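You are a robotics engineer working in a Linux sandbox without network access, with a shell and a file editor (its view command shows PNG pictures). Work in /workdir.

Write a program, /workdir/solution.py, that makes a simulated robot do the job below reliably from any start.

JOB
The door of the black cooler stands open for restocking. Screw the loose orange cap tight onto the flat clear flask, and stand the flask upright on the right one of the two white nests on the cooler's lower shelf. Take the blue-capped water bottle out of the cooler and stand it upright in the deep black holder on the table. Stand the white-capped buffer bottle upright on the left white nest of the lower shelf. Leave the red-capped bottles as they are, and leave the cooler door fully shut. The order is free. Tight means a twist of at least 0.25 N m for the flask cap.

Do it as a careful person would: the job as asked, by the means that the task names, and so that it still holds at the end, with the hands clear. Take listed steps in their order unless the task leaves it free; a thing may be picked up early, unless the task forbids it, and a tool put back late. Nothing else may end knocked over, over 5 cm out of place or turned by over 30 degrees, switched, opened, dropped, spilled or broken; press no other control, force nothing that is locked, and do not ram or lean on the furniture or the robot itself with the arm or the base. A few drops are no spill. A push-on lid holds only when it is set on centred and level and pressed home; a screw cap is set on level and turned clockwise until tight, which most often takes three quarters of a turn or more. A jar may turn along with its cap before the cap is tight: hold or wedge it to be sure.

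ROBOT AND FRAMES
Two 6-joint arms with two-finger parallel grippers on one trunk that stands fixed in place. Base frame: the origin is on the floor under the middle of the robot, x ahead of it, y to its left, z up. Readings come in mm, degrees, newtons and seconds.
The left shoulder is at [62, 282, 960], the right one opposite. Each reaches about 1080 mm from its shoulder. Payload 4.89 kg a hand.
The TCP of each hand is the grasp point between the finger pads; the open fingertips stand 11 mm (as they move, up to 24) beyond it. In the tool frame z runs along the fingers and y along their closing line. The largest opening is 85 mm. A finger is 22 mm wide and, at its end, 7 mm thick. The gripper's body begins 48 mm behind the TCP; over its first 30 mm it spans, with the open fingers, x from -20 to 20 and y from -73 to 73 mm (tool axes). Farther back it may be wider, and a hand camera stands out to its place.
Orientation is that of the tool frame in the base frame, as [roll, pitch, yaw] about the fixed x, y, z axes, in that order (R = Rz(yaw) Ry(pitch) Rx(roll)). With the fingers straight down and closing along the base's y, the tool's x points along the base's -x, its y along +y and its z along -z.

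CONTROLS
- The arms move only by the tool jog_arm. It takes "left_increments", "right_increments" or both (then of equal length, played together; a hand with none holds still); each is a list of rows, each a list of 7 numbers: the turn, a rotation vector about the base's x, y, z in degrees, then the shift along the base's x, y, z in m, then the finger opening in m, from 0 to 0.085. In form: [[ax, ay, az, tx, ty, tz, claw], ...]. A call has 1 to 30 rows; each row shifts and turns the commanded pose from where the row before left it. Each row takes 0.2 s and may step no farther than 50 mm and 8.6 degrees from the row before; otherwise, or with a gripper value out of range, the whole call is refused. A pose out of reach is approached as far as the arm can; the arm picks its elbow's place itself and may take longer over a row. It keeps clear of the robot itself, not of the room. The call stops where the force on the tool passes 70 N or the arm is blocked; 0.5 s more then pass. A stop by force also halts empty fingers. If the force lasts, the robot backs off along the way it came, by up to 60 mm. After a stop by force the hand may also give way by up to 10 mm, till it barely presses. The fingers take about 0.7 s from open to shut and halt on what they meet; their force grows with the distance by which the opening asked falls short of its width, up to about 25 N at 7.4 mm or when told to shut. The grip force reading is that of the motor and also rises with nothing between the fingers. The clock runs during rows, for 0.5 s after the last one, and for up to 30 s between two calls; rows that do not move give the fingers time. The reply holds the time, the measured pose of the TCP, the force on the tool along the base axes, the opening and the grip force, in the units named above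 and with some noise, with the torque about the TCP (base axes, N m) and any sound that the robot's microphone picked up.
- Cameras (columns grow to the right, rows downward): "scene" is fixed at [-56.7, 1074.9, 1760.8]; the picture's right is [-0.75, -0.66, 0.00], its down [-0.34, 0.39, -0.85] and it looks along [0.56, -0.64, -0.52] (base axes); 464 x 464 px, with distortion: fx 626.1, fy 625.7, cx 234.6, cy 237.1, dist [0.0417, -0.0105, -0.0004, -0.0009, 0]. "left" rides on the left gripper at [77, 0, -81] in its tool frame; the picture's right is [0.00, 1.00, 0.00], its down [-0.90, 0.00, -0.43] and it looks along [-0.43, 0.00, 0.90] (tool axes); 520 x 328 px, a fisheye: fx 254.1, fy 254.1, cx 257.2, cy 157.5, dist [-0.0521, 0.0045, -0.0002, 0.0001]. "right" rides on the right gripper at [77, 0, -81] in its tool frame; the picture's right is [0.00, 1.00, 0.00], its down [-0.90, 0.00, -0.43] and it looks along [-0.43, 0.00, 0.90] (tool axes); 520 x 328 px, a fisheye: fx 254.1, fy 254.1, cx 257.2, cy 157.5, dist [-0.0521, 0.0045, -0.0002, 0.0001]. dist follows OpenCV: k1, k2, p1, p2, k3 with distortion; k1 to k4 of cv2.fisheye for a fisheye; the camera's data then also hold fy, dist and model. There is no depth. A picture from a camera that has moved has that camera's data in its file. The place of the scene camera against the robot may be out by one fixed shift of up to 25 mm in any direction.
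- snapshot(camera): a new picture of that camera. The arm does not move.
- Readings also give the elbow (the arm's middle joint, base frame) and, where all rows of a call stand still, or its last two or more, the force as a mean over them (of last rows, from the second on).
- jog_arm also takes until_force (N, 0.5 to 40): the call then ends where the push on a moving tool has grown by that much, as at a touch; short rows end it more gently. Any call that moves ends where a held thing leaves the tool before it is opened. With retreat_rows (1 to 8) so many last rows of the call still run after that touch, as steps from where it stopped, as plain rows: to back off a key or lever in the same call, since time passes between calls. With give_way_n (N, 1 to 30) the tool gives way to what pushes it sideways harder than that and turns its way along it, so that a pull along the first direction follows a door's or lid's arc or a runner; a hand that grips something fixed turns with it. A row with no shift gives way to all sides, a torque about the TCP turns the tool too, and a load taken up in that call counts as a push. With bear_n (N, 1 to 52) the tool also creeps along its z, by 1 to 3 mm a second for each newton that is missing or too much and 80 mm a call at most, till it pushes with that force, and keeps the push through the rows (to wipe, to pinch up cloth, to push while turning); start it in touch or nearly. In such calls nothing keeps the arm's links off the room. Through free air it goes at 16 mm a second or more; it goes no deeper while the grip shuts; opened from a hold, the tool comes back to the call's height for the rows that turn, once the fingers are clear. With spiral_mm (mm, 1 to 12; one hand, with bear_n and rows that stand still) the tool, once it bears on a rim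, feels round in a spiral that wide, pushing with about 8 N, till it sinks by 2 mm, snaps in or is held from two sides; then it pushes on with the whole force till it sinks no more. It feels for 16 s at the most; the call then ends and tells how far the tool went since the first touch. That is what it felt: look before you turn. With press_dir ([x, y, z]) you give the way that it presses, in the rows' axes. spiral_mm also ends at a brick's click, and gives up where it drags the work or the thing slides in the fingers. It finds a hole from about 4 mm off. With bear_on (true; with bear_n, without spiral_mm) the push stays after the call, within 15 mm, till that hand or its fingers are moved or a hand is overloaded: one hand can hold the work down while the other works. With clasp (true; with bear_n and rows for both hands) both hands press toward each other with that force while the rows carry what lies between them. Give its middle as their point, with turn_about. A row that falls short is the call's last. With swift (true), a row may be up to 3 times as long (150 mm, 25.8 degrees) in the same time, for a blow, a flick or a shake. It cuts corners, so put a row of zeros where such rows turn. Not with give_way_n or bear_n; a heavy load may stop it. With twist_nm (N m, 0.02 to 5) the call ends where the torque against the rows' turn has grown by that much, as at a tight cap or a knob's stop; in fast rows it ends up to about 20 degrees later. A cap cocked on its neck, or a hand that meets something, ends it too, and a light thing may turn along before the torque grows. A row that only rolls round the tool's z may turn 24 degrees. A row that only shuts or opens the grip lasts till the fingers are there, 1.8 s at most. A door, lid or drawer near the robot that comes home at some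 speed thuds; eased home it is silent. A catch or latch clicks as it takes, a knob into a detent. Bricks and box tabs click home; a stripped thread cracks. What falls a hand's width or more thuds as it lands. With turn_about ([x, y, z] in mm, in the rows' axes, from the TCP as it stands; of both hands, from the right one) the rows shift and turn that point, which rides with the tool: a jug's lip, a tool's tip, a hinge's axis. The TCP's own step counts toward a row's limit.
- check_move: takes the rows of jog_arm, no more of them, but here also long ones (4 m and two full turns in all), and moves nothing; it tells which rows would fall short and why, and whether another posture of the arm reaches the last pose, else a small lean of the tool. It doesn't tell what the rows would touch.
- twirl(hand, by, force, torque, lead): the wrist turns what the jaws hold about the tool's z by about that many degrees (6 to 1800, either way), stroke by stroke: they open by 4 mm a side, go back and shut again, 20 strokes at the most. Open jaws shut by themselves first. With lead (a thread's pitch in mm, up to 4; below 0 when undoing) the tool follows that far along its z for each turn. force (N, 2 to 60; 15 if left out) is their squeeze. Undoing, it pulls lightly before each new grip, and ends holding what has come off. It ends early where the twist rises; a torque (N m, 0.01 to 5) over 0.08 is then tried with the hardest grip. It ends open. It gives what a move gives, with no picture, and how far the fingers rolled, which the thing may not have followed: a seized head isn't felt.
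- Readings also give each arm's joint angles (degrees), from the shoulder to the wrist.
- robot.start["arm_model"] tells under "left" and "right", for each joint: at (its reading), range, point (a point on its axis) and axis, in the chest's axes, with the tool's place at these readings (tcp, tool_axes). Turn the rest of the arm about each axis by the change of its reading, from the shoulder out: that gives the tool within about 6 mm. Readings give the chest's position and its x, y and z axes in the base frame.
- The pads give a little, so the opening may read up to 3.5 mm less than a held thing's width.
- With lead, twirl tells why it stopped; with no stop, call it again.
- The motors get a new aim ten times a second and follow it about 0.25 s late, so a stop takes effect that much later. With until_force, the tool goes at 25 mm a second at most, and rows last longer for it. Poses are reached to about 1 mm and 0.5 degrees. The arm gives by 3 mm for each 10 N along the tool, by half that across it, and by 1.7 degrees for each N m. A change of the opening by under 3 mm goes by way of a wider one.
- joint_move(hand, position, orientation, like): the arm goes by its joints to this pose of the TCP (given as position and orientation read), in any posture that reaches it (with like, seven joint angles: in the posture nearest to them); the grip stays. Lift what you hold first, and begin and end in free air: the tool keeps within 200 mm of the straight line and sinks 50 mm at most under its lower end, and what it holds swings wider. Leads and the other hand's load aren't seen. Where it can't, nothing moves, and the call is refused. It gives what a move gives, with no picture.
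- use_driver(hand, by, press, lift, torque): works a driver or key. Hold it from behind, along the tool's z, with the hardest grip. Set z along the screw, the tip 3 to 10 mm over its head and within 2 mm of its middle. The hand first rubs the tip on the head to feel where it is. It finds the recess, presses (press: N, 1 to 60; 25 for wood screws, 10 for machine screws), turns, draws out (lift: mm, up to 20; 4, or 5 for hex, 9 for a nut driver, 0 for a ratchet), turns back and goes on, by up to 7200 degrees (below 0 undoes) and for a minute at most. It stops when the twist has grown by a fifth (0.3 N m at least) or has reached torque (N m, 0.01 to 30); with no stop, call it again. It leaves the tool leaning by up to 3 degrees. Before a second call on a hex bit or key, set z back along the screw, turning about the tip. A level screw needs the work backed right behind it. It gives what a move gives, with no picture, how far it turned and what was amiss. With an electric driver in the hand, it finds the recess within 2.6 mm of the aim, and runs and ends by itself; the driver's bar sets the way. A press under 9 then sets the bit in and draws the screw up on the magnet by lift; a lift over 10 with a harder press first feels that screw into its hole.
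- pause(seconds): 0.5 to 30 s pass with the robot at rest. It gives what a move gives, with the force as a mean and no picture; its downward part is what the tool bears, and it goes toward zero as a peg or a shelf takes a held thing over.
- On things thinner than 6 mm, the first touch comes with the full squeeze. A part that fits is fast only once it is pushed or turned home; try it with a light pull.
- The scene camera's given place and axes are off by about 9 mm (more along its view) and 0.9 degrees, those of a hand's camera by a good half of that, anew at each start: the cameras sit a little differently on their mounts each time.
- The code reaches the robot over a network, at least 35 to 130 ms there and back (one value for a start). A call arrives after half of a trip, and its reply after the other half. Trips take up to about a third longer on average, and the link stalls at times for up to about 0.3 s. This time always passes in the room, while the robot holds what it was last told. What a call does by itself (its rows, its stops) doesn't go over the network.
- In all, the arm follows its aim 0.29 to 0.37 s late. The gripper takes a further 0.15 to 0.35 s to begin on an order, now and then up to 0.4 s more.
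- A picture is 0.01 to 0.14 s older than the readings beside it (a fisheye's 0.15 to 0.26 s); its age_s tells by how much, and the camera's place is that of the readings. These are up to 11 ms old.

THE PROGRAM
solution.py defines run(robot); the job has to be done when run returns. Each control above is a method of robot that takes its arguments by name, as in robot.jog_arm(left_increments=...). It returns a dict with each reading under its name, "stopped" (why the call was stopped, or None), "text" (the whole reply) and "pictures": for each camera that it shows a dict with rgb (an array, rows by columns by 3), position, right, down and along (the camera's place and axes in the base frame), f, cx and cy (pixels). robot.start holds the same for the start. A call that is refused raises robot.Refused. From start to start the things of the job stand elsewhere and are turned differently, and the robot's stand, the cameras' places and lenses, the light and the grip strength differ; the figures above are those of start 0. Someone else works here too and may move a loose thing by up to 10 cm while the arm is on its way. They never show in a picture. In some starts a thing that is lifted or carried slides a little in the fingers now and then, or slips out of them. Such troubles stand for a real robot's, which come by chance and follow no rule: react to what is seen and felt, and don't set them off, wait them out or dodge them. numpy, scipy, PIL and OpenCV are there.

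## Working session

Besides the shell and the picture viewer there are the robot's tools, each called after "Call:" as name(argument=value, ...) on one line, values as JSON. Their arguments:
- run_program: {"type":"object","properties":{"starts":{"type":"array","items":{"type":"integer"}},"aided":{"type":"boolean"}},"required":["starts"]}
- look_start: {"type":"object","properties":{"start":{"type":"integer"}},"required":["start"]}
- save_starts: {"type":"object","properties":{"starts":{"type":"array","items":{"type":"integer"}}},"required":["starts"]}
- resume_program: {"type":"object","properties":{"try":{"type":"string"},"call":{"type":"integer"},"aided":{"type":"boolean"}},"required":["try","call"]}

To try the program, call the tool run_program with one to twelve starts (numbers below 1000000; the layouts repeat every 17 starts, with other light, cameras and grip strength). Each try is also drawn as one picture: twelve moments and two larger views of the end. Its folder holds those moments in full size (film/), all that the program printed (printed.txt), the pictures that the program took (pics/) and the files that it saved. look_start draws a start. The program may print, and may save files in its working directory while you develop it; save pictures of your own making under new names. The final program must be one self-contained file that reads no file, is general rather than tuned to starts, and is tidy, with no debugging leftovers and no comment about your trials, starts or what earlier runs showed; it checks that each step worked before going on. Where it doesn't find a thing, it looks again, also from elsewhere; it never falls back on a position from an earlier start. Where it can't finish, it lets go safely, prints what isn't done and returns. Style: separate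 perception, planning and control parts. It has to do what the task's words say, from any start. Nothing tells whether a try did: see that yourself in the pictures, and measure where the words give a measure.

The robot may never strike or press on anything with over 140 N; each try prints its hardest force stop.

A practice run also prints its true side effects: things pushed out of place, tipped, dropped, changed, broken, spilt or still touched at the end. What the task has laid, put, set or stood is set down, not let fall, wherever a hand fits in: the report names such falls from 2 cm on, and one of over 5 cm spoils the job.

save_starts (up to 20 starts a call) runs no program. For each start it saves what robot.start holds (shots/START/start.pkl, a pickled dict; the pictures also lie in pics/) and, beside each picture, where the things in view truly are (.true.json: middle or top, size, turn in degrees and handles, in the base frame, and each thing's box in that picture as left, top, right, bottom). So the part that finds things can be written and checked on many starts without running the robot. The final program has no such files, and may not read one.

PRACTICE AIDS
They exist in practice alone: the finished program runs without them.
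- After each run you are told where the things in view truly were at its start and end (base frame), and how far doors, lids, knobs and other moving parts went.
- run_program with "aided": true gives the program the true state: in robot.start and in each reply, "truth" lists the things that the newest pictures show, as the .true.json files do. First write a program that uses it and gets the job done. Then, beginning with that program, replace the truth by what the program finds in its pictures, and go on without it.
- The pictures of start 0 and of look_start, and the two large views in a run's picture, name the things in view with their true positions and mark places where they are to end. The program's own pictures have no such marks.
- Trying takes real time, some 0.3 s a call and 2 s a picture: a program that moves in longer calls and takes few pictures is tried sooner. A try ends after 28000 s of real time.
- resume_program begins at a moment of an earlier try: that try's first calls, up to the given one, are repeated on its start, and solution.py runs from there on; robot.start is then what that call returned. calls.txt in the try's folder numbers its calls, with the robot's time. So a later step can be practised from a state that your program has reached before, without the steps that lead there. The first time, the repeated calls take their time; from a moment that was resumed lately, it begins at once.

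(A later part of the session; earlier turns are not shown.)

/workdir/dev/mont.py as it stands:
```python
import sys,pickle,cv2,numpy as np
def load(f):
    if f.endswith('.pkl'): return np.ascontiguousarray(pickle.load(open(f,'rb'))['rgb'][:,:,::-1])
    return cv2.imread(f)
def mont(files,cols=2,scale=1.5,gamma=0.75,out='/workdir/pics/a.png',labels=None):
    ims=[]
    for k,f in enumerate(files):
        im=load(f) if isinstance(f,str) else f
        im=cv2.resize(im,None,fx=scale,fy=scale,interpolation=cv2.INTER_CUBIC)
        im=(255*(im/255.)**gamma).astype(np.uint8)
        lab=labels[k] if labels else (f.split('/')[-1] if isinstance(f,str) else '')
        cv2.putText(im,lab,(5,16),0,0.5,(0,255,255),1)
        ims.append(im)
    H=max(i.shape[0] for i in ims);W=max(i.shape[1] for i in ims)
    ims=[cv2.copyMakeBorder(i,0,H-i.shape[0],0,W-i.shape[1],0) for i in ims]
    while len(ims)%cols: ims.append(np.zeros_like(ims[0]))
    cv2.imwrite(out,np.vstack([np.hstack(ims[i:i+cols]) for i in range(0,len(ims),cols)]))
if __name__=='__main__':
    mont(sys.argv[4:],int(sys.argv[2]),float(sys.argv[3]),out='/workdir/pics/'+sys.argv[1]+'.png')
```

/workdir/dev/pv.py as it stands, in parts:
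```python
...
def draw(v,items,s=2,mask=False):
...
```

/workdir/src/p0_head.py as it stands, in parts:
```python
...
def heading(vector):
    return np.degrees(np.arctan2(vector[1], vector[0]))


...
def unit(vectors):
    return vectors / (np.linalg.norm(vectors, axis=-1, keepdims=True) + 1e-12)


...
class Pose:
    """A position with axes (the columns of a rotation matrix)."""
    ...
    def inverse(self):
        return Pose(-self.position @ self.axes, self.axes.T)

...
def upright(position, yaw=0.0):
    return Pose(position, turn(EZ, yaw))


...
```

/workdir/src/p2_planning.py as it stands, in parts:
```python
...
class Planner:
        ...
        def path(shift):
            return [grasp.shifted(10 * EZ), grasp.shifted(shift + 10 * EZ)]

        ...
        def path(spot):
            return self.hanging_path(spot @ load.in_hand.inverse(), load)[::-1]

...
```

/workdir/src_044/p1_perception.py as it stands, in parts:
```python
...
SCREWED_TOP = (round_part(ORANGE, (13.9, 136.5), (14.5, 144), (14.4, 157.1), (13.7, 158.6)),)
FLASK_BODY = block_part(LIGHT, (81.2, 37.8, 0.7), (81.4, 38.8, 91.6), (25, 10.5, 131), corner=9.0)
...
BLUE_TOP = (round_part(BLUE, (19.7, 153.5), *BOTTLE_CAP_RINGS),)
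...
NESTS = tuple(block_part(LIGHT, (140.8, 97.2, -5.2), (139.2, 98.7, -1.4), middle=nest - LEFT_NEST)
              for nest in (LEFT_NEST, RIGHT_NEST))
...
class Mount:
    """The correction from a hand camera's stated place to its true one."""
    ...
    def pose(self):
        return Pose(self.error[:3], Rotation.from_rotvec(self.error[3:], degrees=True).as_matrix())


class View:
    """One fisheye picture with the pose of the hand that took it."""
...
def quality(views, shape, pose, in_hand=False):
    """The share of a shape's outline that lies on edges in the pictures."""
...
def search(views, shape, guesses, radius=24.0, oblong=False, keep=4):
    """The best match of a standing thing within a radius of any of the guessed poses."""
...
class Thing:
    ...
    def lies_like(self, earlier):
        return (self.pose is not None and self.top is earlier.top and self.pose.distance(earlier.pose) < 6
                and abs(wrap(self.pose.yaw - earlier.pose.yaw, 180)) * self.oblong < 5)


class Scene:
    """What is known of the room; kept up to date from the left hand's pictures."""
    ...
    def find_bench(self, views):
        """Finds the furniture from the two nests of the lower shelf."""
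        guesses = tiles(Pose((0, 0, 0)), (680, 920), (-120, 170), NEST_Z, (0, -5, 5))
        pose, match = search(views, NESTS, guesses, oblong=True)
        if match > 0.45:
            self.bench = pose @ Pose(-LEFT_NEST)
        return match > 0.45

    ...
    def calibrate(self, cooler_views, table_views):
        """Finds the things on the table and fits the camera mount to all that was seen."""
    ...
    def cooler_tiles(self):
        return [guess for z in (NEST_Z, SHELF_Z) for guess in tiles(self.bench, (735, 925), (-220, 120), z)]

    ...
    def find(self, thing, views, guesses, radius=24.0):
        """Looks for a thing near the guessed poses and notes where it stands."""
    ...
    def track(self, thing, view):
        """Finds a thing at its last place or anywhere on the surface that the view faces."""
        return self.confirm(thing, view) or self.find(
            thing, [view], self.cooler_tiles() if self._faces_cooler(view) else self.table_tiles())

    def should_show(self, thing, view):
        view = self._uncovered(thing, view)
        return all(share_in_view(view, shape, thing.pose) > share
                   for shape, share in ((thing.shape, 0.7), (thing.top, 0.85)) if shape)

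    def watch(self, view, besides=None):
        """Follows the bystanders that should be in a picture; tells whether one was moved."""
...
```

View /workdir/runs/045_start106/film.png

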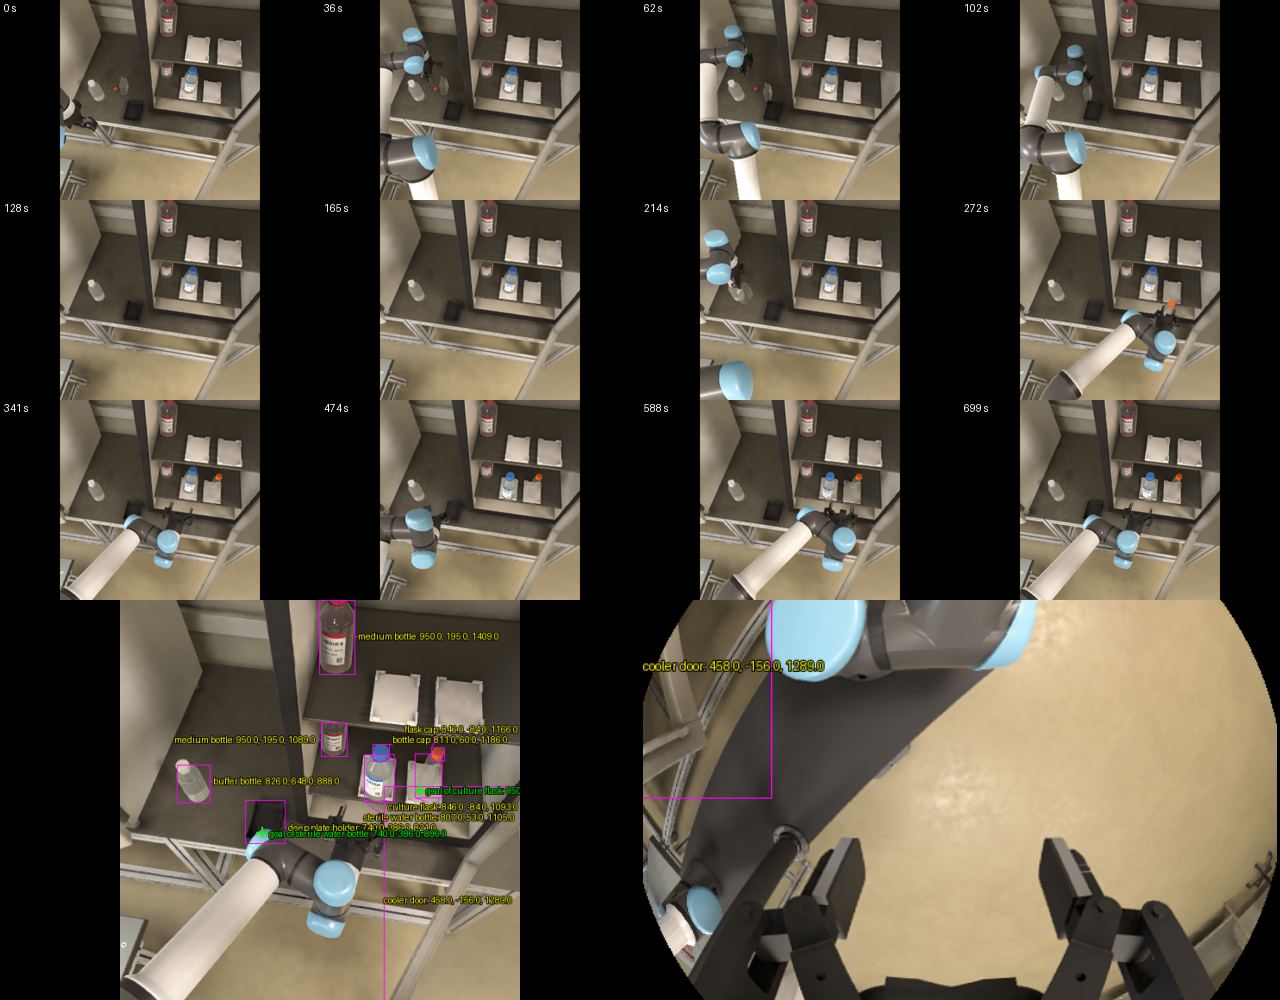

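```bash
cd /workdir; wc -l runs/045_start106/calls.txt; sed -n 118,200p runs/045_start106/calls.txt | cut -c1-220; ls runs/045_start106/pics | wc -l; cat dev/trace.py
```

```text
477 runs/045_start106/calls.txt
118 267.2 s jog_arm
119 272.1 s jog_arm
120 272.1 s snapshot
121 274.5 s jog_arm
122 276.5 s jog_arm
123 276.6 s snapshot
124 285.4 s jog_arm
125 285.4 s snapshot
126 288.6 s jog_arm
127 290.7 s jog_arm
128 292.9 s jog_arm
129 293.0 s snapshot
130 294.6 s jog_arm
131 296.9 s jog_arm
132 296.9 s snapshot
133 298.8 s jog_arm
134 298.8 s snapshot
135 300.4 s jog_arm
136 300.4 s snapshot
137 302.8 s jog_arm
138 304.5 s jog_arm
139 304.5 s snapshot
140 306.4 s jog_arm
141 307.6 s jog_arm
142 307.6 s snapshot
143 309.2 s jog_arm
144 309.3 s snapshot
145 310.9 s jog_arm
146 310.9 s snapshot
147 313.3 s jog_arm
148 315.0 s jog_arm
149 315.0 s snapshot
150 316.9 s jog_arm
151 316.9 s snapshot
152 318.6 s jog_arm
153 318.6 s snapshot
154 320.2 s jog_arm
155 320.3 s snapshot
156 322.7 s jog_arm
157 324.3 s jog_arm
158 324.4 s snapshot
159 326.2 s jog_arm
160 326.3 s snapshot
161 327.9 s jog_arm
162 327.9 s snapshot
163 329.5 s jog_arm
164 329.6 s snapshot
165 331.9 s jog_arm
166 333.6 s jog_arm
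167 333.6 s snapshot
168 335.5 s jog_arm
169 335.6 s snapshot
170 337.4 s jog_arm
171 337.4 s snapshot
172 339.0 s jog_arm
173 339.1 s snapshot
174 341.4 s jog_arm
175 342.7 s jog_arm
176 344.3 s jog_arm
177 344.4 s snapshot
178 346.6 s jog_arm
179 346.7 s snapshot
180 350.3 s jog_arm
181 351.5 s jog_arm
182 351.6 s snapshot
183 354.3 s jog_arm
184 354.4 s snapshot
185 354.5 s snapshot
186 357.4 s jog_arm
187 358.7 s jog_arm
188 358.7 s snapshot
189 361.8 s jog_arm
190 363.1 s jog_arm
191 363.1 s snapshot
192 365.4 s jog_arm
193 365.4 s snapshot
194 367.1 s jog_arm
195 367.1 s snapshot
196 368.7 s jog_arm
197 368.7 s snapshot
198 371.8 s jog_arm
199 373.1 s jog_arm
200 375.3 s jog_arm
380


# ---------------- development trace (not part of the final program) ----------------
import os, pickle, sys, time, traceback
TEST = {}
np.set_printoptions(precision=1, suppress=True, linewidth=200)
NAMES = {"orange cap": "flask cap", "flask": "culture flask", "water bottle": "sterile water bottle",
         "buffer bottle": "buffer bottle", "black holder": "deep plate holder seat"}
DEV = dict(n=0, truth={}, seen={}, views=[], job=None, log=None, t=0)
def log(*a):
    DEV["log"].write(f"[{DEV['n']} {DEV['t']:.0f}s] " + " ".join(str(x) for x in a) + "\n"); DEV["log"].flush()
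def say(*a):
    log(*a); print(f"[{DEV['n']}]", *a)
def true_pose(name):
    t = DEV["truth"].get(NAMES[name])
    if not t: return None
    if "top" in t: return upright(np.array(t["top"]) - [0, 0, 6], t["yaw"] + 90)
    return upright((*t["centre"][:2], t["foot_top_z"][0]), t["yaw"])
_call = Link.call
def call(self, control, **k):
    DEV["n"] += 1
    try: r = _call(self, control, **k)
    except Unfinished as e: say("REFUSED", e); raise
    DEV["t"] = r.get("t", DEV["t"])
    job = DEV["job"]
    who = [f.name for f in traceback.extract_stack() if f.name in vars(Job)][-1:]
    h = "right" if "right_increments" in k else "left"
    log(control, *who, {a: b for a, b in k.items() if "increments" not in a and a not in ("like", "position", "orientation")}, h[0], r.get(h + "_position"), "w", r.get(h + "_width"),
        "F", r.get(h + "_ft_force"), "T", r.get(h + "_ft_torque"), "q6", r.get(h + "_joint angles", [0])[-1], (r["stopped"] or "")[:90], *[l for l in r["text"].split("\n") if l.startswith("heard")])
    if r["stopped"] and "asked" not in r["stopped"]: say("STOP", *who, r["stopped"][:110])
    if "heard" in r["text"] and "thud" in r["text"]: say("THUD", *who)
    if control == "snapshot": DEV["picture"] = r["pictures"][k["camera"]]
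    hand = job.left.pose
    DEV["truth"] = {t["name"]: t for t in r.get("truth") or []}
    for name, tn in NAMES.items():
        t = DEV["truth"].get(tn)
        if not t: continue
        c = np.array(t.get("centre") or t.get("top")); rel = hand.inward(c); tilt = t.get("tilt", 0)
        if name in DEV["seen"]:
            c0, rel0, tilt0 = DEV["seen"][name]
            if np.abs(c - c0).max() > 3:
                if np.linalg.norm(rel) < 110 and job.left.asked_opening == 0:
                    if np.abs(rel - rel0).max() > 3.5 and np.linalg.norm(rel0) < 110: say("SLID", *who, name, np.round(rel0), "->", np.round(rel), "tilt", tilt0, "->", tilt, "z", c[2])
                elif not (name == "orange cap" and job.scene.flask.top is not COLLAR):
                    say("MOVED", *who, name, c0, "->", c, "yaw", t["yaw"], "tilt", tilt, "hand", np.round(hand.position))
        DEV["seen"][name] = (c, rel, tilt)
    return r
Link.call = call
_view = Arm.look
def view(self):
    v = _view(self); picture = DEV["picture"]
    DEV["views"].append(dict(n=DEV["n"], hand=self.hand, tcp=v.hand.position, R=v.hand.axes, w=v.opening, mount=self.mount.error.copy(), truth=list(DEV["truth"].values()),
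        load=self.load and (self.load.thing.name, self.load.in_hand.position, self.load.in_hand.axes), **{a: b for a, b in picture.items() if a != "rgb"}))
    return v
Arm.look = view
_search = search
def search(*a, **k):
    m = _search(*a, **k); DEV["q"] = round(float(m.quality), 2); return m
_find = Scene.find
def find(self, thing, views, guesses, *a):
    ok = _find(self, thing, views, guesses, *a); p = true_pose(thing.name)
    e = None if not ok or p is None else np.append(thing.pose.position - p.position, wrap(thing.pose.yaw - p.yaw, 180) * thing.oblong)
    if ok and thing is self.cap and (thing.top is not LOOSE_CAP or DEV["truth"].get("flask cap", {}).get("tilt", 0) > 5):
        t = DEV["truth"].get("flask cap", {}); e = None
        say("CAP", "rolled" if thing.top is ROLLED_CAP else "upturned" if thing.top is UPTURNED_CAP else "upright", thing.pose.position, "%.0f" % thing.pose.yaw, DEV["q"], "true", t.get("centre"), t.get("yaw"), t.get("tilt"))
    log("   find", thing.name, ok, "q", DEV["q"], "guesses", len(guesses), "err", e)
    if e is not None and np.abs(e).max() > 6: say("BADFIND", thing.name, e, DEV["q"])
    return ok
Scene.find = find
def wrap_measure(f, tag):
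    def g(v, load):
        r = f(v, load); p = true_pose(load.thing.name)
        if r is None: say(tag, "None", load.thing.name)
        else:
            w = v.hand @ r.in_hand; t = DEV["truth"].get(NAMES[load.thing.name])
            half = {"flask": 78, "orange cap": 8.5}.get(load.thing.name, 88)
            (say if r is not load and tag == "in_hand" else log)("   ", tag, load.thing.name, "change", r.in_hand.position - load.in_hand.position, "tilt %.1f" % (w.pitch + 90),
                *(["err", w.outward((0, 0, half)) - t["centre"], "true tilt", t["tilt"], "yaw err %.1f" % wrap(w.yaw - p.yaw, 180)] if p else []))
        return r
    return g
measure_in_hand = wrap_measure(measure_in_hand, "in_hand"); measure_hanging = wrap_measure(measure_hanging, "hanging")
_hook = Job._hook_cap
def hook(self, *a):
    ok = _hook(self, *a)
    (log if ok else say)("hook", ok, a[2], "z %.1f" % ((self.left.pose @ self.left.load.in_hand).position[2] - 956)); return ok
Job._hook_cap = hook
_init = Job.__init__
def init(self, robot):
    _init(self, robot); DEV["job"] = self
Job.__init__ = init
if TEST:
    import random
    _swing = Arm.swing
    def swing(self, *t, **k):
        job = DEV["job"]
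        if self.load and self.load.thing is job.scene.cap and DEV.setdefault("drops", 0) < TEST.get("drops", 0) and traceback.extract_stack()[-2].name == "_seat_cap":
            DEV["drops"] += 1; share = random.uniform(0.05, 0.8); here = self.pose
            mid = Pose(here.position + share * (t[0].position - here.position), here.axes)
            self.load = None; rows = min(max(int(mid.distance(here) / TEST["step"]), 1), 20); d = (t[0].position - here.position); d = d / np.linalg.norm(d) * TEST["step"] / 1000
            self.link.call("jog_arm", left_increments=[[0, 0, TEST.get("spin", 3), *map(float, d), 0.0]] * max(rows - 2, 1) + [[0, 0, TEST.get("spin", 3), *map(float, d), 0.045]] * 3 + [[0] * 6 + [0.045]] * 6)
            self.asked_opening = 0; raise Slipped("TEST drop")
        return _swing(self, *t, **k)
    Arm.swing = swing
    if TEST.get("force_move"):
        _should = Planner.flask_should_move
        def should(self):
            if DEV.get("forced"): return _should(self)
            DEV["forced"] = 1; return True
        Planner.flask_should_move = should
        _choose = Planner.choose
        def choose(self, what, options, *checks):
            if what == "take the flask by its neck":
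                want = DEV.setdefault("want", (random.choice(TEST["force_move"]), random.random() < 0.5))
                yaw = self.scene.flask.pose.axes[:, 0]
                options = [Option(o.plan, o.penalty + 3 * abs(90 - o.plan.pitch - want[0]) + 60 * (want[1] != (abs(o.plan.axes[:, 1] @ yaw) > .5)) - 20 * o.plan.axes[0, 2]) for o in options]
                g = _choose(self, what, options, *checks); say("NECK", want, "pitch %.0f" % g.pitch, "long" if abs(g.axes[:, 1] @ yaw) > .5 else "thin"); return g
            if what == "move the flask": options = [Option(o.plan, abs(np.linalg.norm(o.plan) - 90) / 10 + o.penalty / 5) for o in options]
            return _choose(self, what, options, *checks)
        Planner.choose = choose
    if TEST.get("force_reloc"):
        _next = Planner.direct_carry
        def nxt(self, things):
            if DEV.get("reloc"): return _next(self, things)
            DEV["reloc"] = 1; thing = random.choice(things)
            c = self.choose("x", [Option(Carry(thing, s, things), p) for s, p in self._free_spots()], partial(self.room_ahead, Planner.plan_carrying))
            say("RELOC", thing.name, c.spot.position); return c
        Planner.direct_carry = nxt
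    if TEST.get("corrupt"):
        _take = Job._take
        def spoil(sc, things):
            thing = random.choice([t for t in things if t.pose is not None]); pl = Planner(sc)
            for _ in range(50):
                d = random.uniform(30, 100) * turn(EZ, random.uniform(0, 360))[:, 0]; new = thing.pose.shifted(d)
                x, y, z = sc.bench.inward(new.position)
                with supposing(thing, None):
                    ok = (750 < x < 900 and -150 < y < 60) if z > 900 else (640 < x < 900 and 310 < y < 680 and pl._room_at(new) > (-25 if thing is sc.cap else 30 if thing is sc.holder else -5))
                if ok: say("CORRUPT", thing.name, d); thing.pose = new; return
        def take(self, thing, *a, **k):
            sc = self.scene
            if random.random() < TEST["corrupt"]:
                spoil(sc, [thing] * 3 + [t for t in sc.things if t is sc.cap or (t is sc.holder and not sc.is_seated(sc.water)) or (t is not sc.holder and not sc.is_seated(t))])
            return _take(self, thing, *a, **k)
        Job._take = take
    ATTEMPTS = TEST.get("attempts", ATTEMPTS)
    if TEST.get("short"):
        def stop(self): raise SystemError
        Job._lift_by_cap = stop
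_run = run
def run(robot):
    DEV["log"] = open("log.txt", "w"); t0 = time.process_time()
    try: _run(robot)
    except SystemError: print("SHORT OK")
    finally:
        pickle.dump(DEV["views"], open("views.pkl", "wb"))
        print("calls", DEV["n"], "t", DEV["t"], "cpu %.0f" % (time.process_time() - t0))
```

```bash
cd /workdir && ls runs/045_start106/pics | head -20; cat runs/045_start106/pics/$(ls runs/045_start106/pics | grep json | sed -n 30p); sed -n 200,260p runs/045_start106/calls.txt | tr '\n' ';'; cat dev/pv.py
```

```text
000_left.json
000_left.png
000_right.json
000_right.png
000_scene.json
000_scene.png
002_left.json
002_left.png
005_left.json
005_left.png
009_left.json
009_left.png
011_left.json
011_left.png
014_left.json
014_left.png
016_left.json
016_left.png
020_left.json
020_left.png
{"position": [600.6, -31.6, 1209.0], "right": [-0.2143, -0.9767, -0.0144], "down": [-0.547, 0.1322, -0.8266], "along": [0.8092, -0.1693, -0.5625], "f": 254.1, "cx": 257.2, "cy": 157.5, "fy": 254.1, "dist": [-0.0521, 0.0045, -0.0002, 0.0001], "model": "fisheye", "age_s": 0.163}200 375.3 s jog_arm;201 376.7 s jog_arm;202 376.8 s snapshot;203 379.1 s jog_arm;204 381.3 s jog_arm;205 383.5 s jog_arm;206 384.8 s jog_arm;207 386.4 s jog_arm;208 387.7 s jog_arm;209 387.7 s snapshot;210 390.0 s jog_arm;211 391.2 s jog_arm;212 391.3 s snapshot;213 394.9 s jog_arm;214 395.0 s snapshot;215 397.8 s jog_arm;216 397.8 s snapshot;217 397.9 s snapshot;218 400.9 s jog_arm;219 402.2 s jog_arm;220 402.2 s snapshot;221 405.3 s jog_arm;222 405.4 s snapshot;223 407.6 s jog_arm;224 408.8 s jog_arm;225 408.9 s snapshot;226 410.8 s jog_arm;227 410.9 s snapshot;228 412.8 s jog_arm;229 412.8 s snapshot;230 414.8 s jog_arm;231 414.8 s snapshot;232 416.8 s jog_arm;233 416.8 s snapshot;234 418.9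 s jog_arm;235 419.0 s snapshot;236 420.9 s jog_arm;237 422.1 s jog_arm;238 422.2 s snapshot;239 424.1 s jog_arm;240 424.2 s snapshot;241 426.2 s jog_arm;242 426.2 s snapshot;243 428.2 s jog_arm;244 428.2 s snapshot;245 430.5 s jog_arm;246 430.6 s snapshot;247 434.1 s jog_arm;248 434.2 s snapshot;249 436.9 s jog_arm;250 436.9 s snapshot;251 438.5 s jog_arm;252 438.5 s snapshot;253 441.4 s jog_arm;254 441.4 s snapshot;255 444.7 s jog_arm;256 445.9 s jog_arm;257 445.9 s snapshot;258 448.4 s jog_arm;259 448.4 s snapshot;260 450.4 s jog_arm;import sys,pickle,time,glob,os
exec(open('/workdir/src/p0_head.py').read()+open('/workdir/src/p1_perception.py').read())
np.set_printoptions(precision=1,suppress=True,linewidth=220)
from mont import mont
def loadv(f,mount):
    d=pickle.load(open(f,'rb'));v=View(d,Pose(d['tcp'],d['R']),d['w'],mount);v.truth={t['name']:t for t in d['truth'] or []};v.name=os.path.basename(f)[:-4];return v
def tpose(v,n):
    t=v.truth.get(n)
    if not t: return None
    if 'top' in t: return upright(np.array(t['top'])-[0,0,6*('holder' in n)],t['yaw']+90)
    return upright((*t['centre'][:2],t['foot_top_z'][0]),t['yaw'])
def draw(v,items,s=2,mask=False):
    im=cv2.resize(np.ascontiguousarray(v.rgb[:,:,::-1]).astype(np.uint8),None,fx=s,fy=s,interpolation=cv2.INTER_CUBIC)
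    im=(255*(im/255.)**.75).astype(np.uint8)
    if mask:
        c,_=cv2.findContours(cv2.resize(v.free_area.astype(np.uint8),None,fx=s,fy=s,interpolation=0),cv2.RETR_LIST,cv2.CHAIN_APPROX_NONE);cv2.drawContours(im,c,-1,(255,0,255),1)
    for sh,p in items:
        if p is None: continue
        P,uv,n,ch=v.trace(sh,p)
        for a,b in zip(uv,n):
            a=(a+.5)*s-.5;cv2.line(im,tuple(int(x*16) for x in a),tuple(int(x*16) for x in a+b*3),(0,255,0),1,cv2.LINE_AA,4)
    return im
def loadrun(folder):
    """views of a traced run, by call number"""
    folder=glob.glob(f'/workdir/runs/{folder}*')[0] if not folder.startswith('/') else folder
    metas=pickle.load(open(folder+'/views.pkl','rb'));files=sorted(f for f in glob.glob(folder+'/pics/*.png') if not os.path.basename(f).startswith('000'))
    assert len(files)==len(metas),(len(files),len(metas))
    V={};sc=Scene();TH={t.name:t for t in sc.things}
    for d,f in zip(metas,files):
        d=dict(d,rgb=cv2.imread(f)[:,:,::-1]);m=Mount();m.error=d['mount']
        v=View(d,Pose(d['tcp'],d['R']),d['w'],m);v.load=d['load'] and Load(TH[d['load'][0]],Pose(*d["load"][1:3]),d["w"]);v.truth={t['name']:t for t in d['truth']};V[d['n']]=v
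    return V,sc
```

```bash
cd /workdir/dev && cat mont.py | head -30; cat > raw.py <<'P'
from pv import *
import json
CAM=Pose((77,0,-81),np.column_stack([(0,1,0),unit(np.array([-0.9,0,-0.43])),unit(np.array([-0.43,0,0.9]))]))
def loadraw(folder,opening=85):
    """views of an untraced run, by picture number"""
    folder=glob.glob(f'/workdir/runs/{folder}*')[0]
    m=Mount();V={}
    for f in sorted(glob.glob(folder+'/pics/*_left.png')):
        d=json.load(open(f[:-3]+'json'));d['rgb']=cv2.imread(f)[:,:,::-1]
        cam=Pose(d['position'],np.column_stack([d[k] for k in('right','down','along')]))
        V[int(os.path.basename(f)[:3])]=View(d,cam@CAM.inverse(),opening,m)
    return V,m
P
python3 - <<'P'
from raw import *
V,m=loadraw('045_start106')
for n,v in V.items():
    if 110<n<260: print(n,v.hand.position,'az %.0f pitch %.0f'%(heading(v.hand.axes[:,2]),v.hand.pitch))
P
```

```text
import sys,pickle,cv2,numpy as np
def load(f):
    if f.endswith('.pkl'): return np.ascontiguousarray(pickle.load(open(f,'rb'))['rgb'][:,:,::-1])
    return cv2.imread(f)
def mont(files,cols=2,scale=1.5,gamma=0.75,out='/workdir/pics/a.png',labels=None):
    ims=[]
    for k,f in enumerate(files):
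        im=load(f) if isinstance(f,str) else f
        im=cv2.resize(im,None,fx=scale,fy=scale,interpolation=cv2.INTER_CUBIC)
        im=(255*(im/255.)**gamma).astype(np.uint8)
        lab=labels[k] if labels else (f.split('/')[-1] if isinstance(f,str) else '')
        cv2.putText(im,lab,(5,16),0,0.5,(0,255,255),1)
        ims.append(im)
    H=max(i.shape[0] for i in ims);W=max(i.shape[1] for i in ims)
    ims=[cv2.copyMakeBorder(i,0,H-i.shape[0],0,W-i.shape[1],0) for i in ims]
    while len(ims)%cols: ims.append(np.zeros_like(ims[0]))
    cv2.imwrite(out,np.vstack([np.hstack(ims[i:i+cols]) for i in range(0,len(ims),cols)]))
if __name__=='__main__':
    mont(sys.argv[4:],int(sys.argv[2]),float(sys.argv[3]),out='/workdir/pics/'+sys.argv[1]+'.png')
118 [ 498.9  429.4 1168.9] az 111 pitch 90
121 [ 712.2  502.  1168.9] az 110 pitch 90
123 [ 868.8  489.8 1116.9] az 106 pitch 90
129 [868.7 489.2 992.3] az 129 pitch 90
137 [ 765.7  518.9 1164.3] az -16 pitch 9
139 [766.5 518.5 891.6] az -16 pitch 9
142 [812.1 505.3 879.1] az -16 pitch 9
146 [865.8 491.2 932.6] az -16 pitch 9
150 [ 669.5  -48.1 1117.2] az -12 pitch 9
153 [ 667.7  -45.  1120.7] az -12 pitch 9
155 [ 841.3  -81.5 1119.6] az -12 pitch 9
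160 [ 739.5  -61.6 1109.2] az -12 pitch 8
163 [ 665.5   83.5 1120.9] az -10 pitch 5
165 [ 745.    70.5 1122.5] az -10 pitch 5
167 [ 794.5   60.2 1117.3] az -10 pitch 5
171 [ 649.4  111.  1165.6] az -15 pitch 10
174 [ 665.8   82.8 1121.5] az -10 pitch 5
176 [ 744.9   70.3 1122.1] az -10 pitch 5
178 [ 792.6   61.  1116.7] az -10 pitch 5
181 [ 649.8  111.1 1165.7] az -15 pitch 10
183 [ 667.4   83.  1121.2] az -10 pitch 5
185 [ 744.7   67.9 1121.8] az -10 pitch 5
187 [ 793.    61.6 1117.2] az -10 pitch 5
191 [ 648.8  108.7 1163.8] az -15 pitch 10
193 [ 665.9   83.7 1121.4] az -10 pitch 5
195 [ 742.3   67.4 1122.2] az -10 pitch 5
197 [ 793.2   61.3 1117.7] az -10 pitch 5
200 [ 651.3  111.8 1163.7] az -15 pitch 10
202 [ 665.2   83.  1121.9] az -10 pitch 5
204 [ 746.1   67.5 1123.5] az -10 pitch 5
206 [ 791.6   59.9 1117.3] az -10 pitch 5
211 [ 650.2  111.4 1164.1] az -15 pitch 10
213 [ 665.3   -8.5 1162.8] az -5 pitch 10
216 [ 570.2  380.5 1163.9] az 15 pitch 30
218 [ 651.5  610.  1163.7] az -1 pitch 20
219 [ 651.4  609.8 1163.8] az -1 pitch 20
222 [ 570.6  381.  1164.9] az 15 pitch 30
226 [ 649.8  111.3 1164.6] az -15 pitch 10
228 [ 666.3   81.5 1121.3] az -10 pitch 5
230 [ 744.8   67.7 1122.5] az -10 pitch 5
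232 [ 793.8   61.9 1118. ] az -10 pitch 5
237 [ 847.9   51.3 1141.6] az -10 pitch 5
245 [ 649.9  110.5 1165.3] az -15 pitch 10
248 [ 666.1   -8.5 1164.6] az -5 pitch 10
250 [ 572.   380.7 1164.9] az 15 pitch 30
252 [ 650.1  612.2 1164.9] az -0 pitch 20
253 [ 650.   611.8 1165.1] az -0 pitch 20
257 [ 571.   382.5 1164.1] az 15 pitch 30
259 [ 650.5  110.1 1164.5] az -15 pitch 10
```

```bash
cd /workdir/dev && python3 mont.py a 3 1.0 ../runs/045_start106/pics/{163,165,167,176,178,187,232,237,245}_left.png && python3 - <<'P'
from raw import *
V,m=loadraw('045_start106')
print(list(V)[:12])
sc=Scene()
ks=list(V)
cv=[V[k] for k in ks[1:3]]
print(sc.find_bench(cv[:1]))
print(sc.calibrate(cv,[V[k] for k in ks[3:7]]), m.error)
sc.find(sc.water,cv,sc.cooler_tiles());print(sc.water.pose.position)
sc.flask.top=SCREWED_TOP; sc.flask.pose=upright((846,-84,1015),168); sc.cap.pose=None
for k in (160,163,165,167,171,174,176,178,181,183,185,187,191,193,195,197,200,202,204,206):
    v=V[k]; pl=copy(sc.water)
    sh=sc.should_show(sc.water,v); 
    ok=sc.track(sc.water,v) if sh else None
    f0=sc.flask.pose
    mv=sc.watch(v,besides=sc.water)
    print(k,sh,ok,sc.water.pose.position,sc.water.lies_like(pl),'others',mv,sc.should_show(sc.flask,v),sc.flask.pose.position,'%.0f'%sc.flask.pose.yaw)
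P
```

```text
[0, 2, 5, 9, 11, 14, 16, 20, 23, 32, 37, 39]
True
True [ 4.3  1.3 20.   0.3 -0.1  0.1]
[ 852.1   50.1 1015. ]
160 True True [ 850.    50.3 1015. ] True others False True [ 846.  -84. 1015.] 168
163 True True [ 850.3   50.9 1015. ] True others False True [ 846.  -84. 1015.] 168
165 True True [ 853.    49.7 1015. ] True others False True [ 846.  -84. 1015.] 168
167 True False [ 853.    49.7 1015. ] True others False True [ 846.  -84. 1015.] 168
171 True True [ 851.9   49.8 1015. ] True others False True [ 846.  -84. 1015.] 168
174 True True [ 852.8   49.9 1015. ] True others False True [ 846.  -84. 1015.] 168
176 True True [ 853.4   50.1 1015. ] True others False True [ 846.  -84. 1015.] 168
178 True False [ 853.4   50.1 1015. ] True others False True [ 846.  -84. 1015.] 168
181 True True [ 852.1   49.7 1015. ] True others False True [ 846.  -84. 1015.] 168
183 True True [ 854.7   49.3 1015. ] True others False True [ 846.  -84. 1015.] 168
185 True True [ 852.8   49.5 1015. ] True others False True [ 846.  -84. 1015.] 168
187 True False [ 852.8   49.5 1015. ] True others False True [ 846.  -84. 1015.] 168
191 True True [ 851.9   49.7 1015. ] True others False True [ 846.  -84. 1015.] 168
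193 True True [ 853.2   49.8 1015. ] True others False True [ 846.  -84. 1015.] 168
195 True True [ 852.7   49.7 1015. ] True others False True [ 846.  -84. 1015.] 168
197 True False [ 852.7   49.7 1015. ] True others False True [ 846.  -84. 1015.] 168
200 True True [ 852.3   49.4 1015. ] True others False True [ 846.  -84. 1015.] 168
202 True True [ 852.1   49.7 1015. ] True others False True [ 846.  -84. 1015.] 168
204 True True [ 852.7   49.5 1015. ] True others False True [ 846.  -84. 1015.] 168
206 True False [ 852.7   49.5 1015. ] True others False True [ 846.  -84. 1015.] 168
```

View /workdir/pics/a.png

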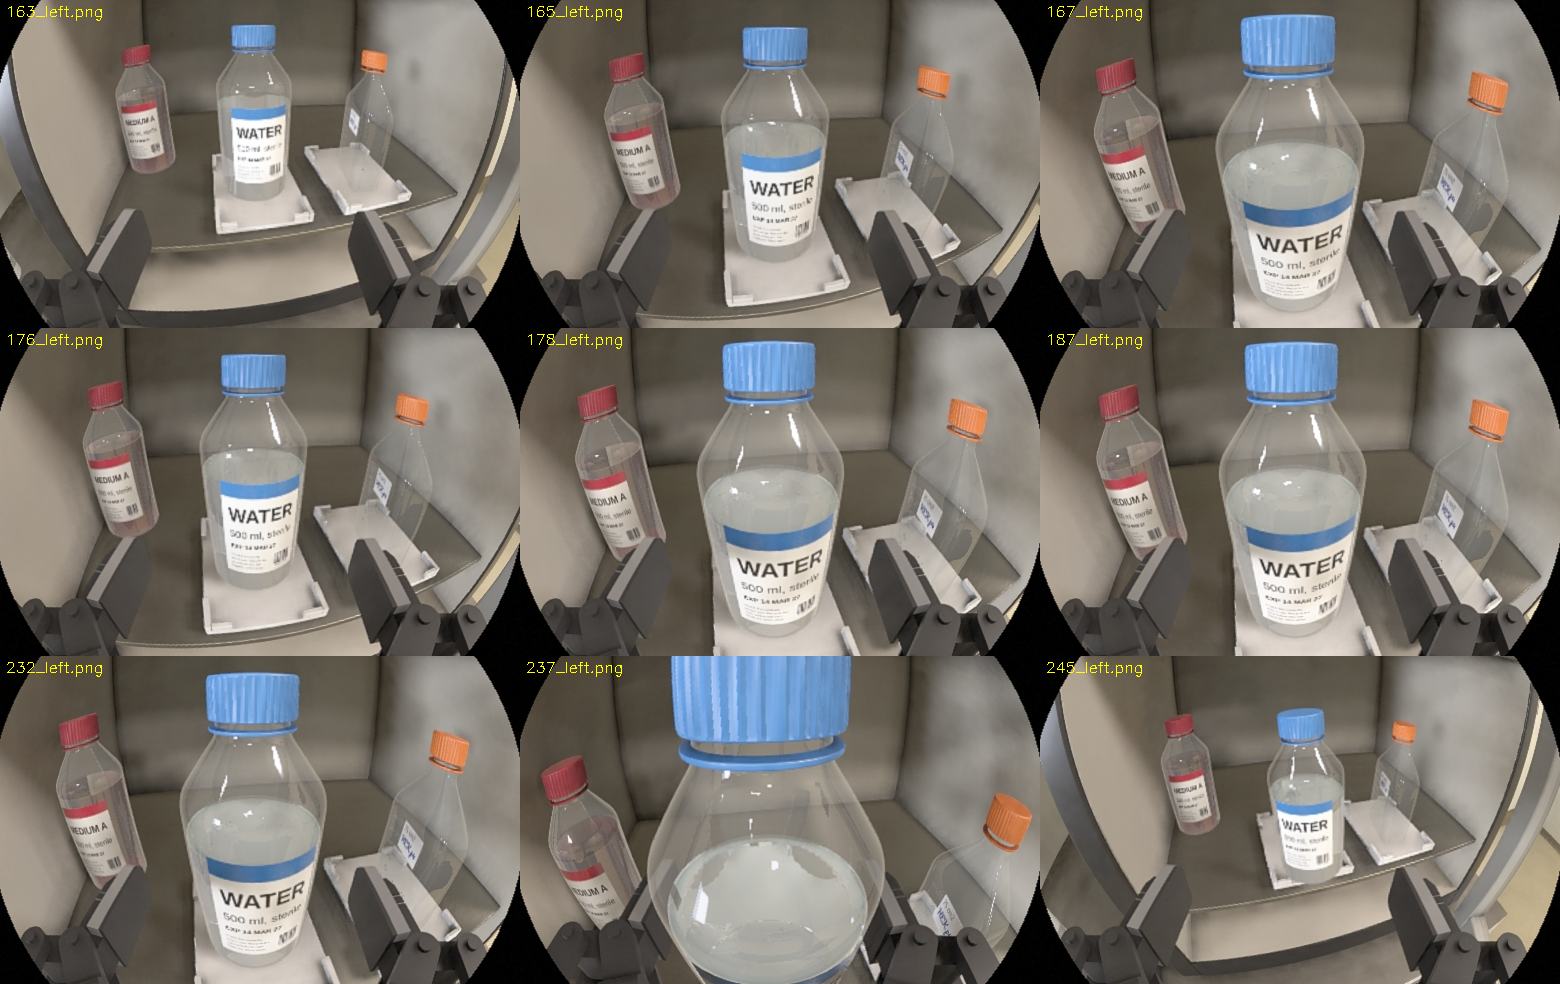

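```bash
cd /workdir/dev && python3 - <<'P'
from raw import *
V,m=loadraw('045_start106')
sc=Scene()
ks=list(V)
cv=[V[k] for k in ks[1:3]]
print(sc.find_bench(cv[:1]))
print(sc.calibrate(cv,[V[k] for k in ks[3:7]]), m.error)
for t in sc.things: print(t.name, t.pose and t.pose.position)
print(sc.bench.position, sc.bench.yaw)
w=upright((850,50,1015))
ims=[]
for k in (165,167):
    mt=search([V[k]],BLUE_TOP,[w],8.0);print(k,mt.pose.position,mt.quality, quality([V[k]],BLUE_TOP,w))
    ims.append(draw(V[k],[(sc.water.shape,w),(NESTS,w),((*SCREWED_TOP,FLASK_BODY),upright((846,-84,1015),168))]))
ims.append(draw(V[167],[(sc.water.shape,mt.pose)]))
ims.append(draw(V[ks[5]],[(t.shape,t.pose) for t in sc.things]))
mont(ims,2,0.85,1)
# mounts of earlier runs
E=[]
for f in sorted(glob.glob('/workdir/runs/*/views.pkl')):
    ms=pickle.load(open(f,'rb'))
    if ms and 'mount' in ms[-1]: E.append((int(f.split('start')[1].split('/')[0].split('_')[0]),ms[-1]['mount']))
D=dict(E);A=np.array(list(D.values()));print(len(A),A.mean(0),A.std(0),np.abs(A).max(0)); print(np.sort(A[:,2]))
P
```

```text
True
True [ 4.3  1.3 20.   0.3 -0.1  0.1]
orange cap [900.5 550.7 800. ]
flask [909.1 485.4 800. ]
water bottle None
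buffer bottle [826.  649.3 800. ]
black holder [740.1 387.2 800. ]
[50.5 51.6  0. ] -0.09353248465206859
165 [ 853.    49.7 1015. ] 0.737961632511426 0.7017069307447232
167 [ 851.9   49.  1015. ] 0.5019847821356679 0.5285700925559553
53 [ 0.6  0.1 -0.2  0.   0.1  0. ] [3.  2.9 6.2 0.3 0.3 0.3] [ 7.   8.7 12.   1.   0.8  0.7]
[-11.7 -11.6 -11.3  -9.8  -9.5  -9.2  -9.   -8.6  -8.4  -7.7  -7.6  -5.4  -5.1  -4.9  -4.6  -4.4  -3.7  -2.8  -2.3  -1.6  -1.1  -0.5  -0.1   0.    0.1   0.1   0.9   1.    1.1   1.7   1.8   1.8   1.9   2.2   2.4   2.6
   2.6   3.    3.7   3.8   4.1   4.2   4.5   5.6   6.6   7.3   7.6   7.6   8.2   8.3  10.7  11.3  12. ]
```

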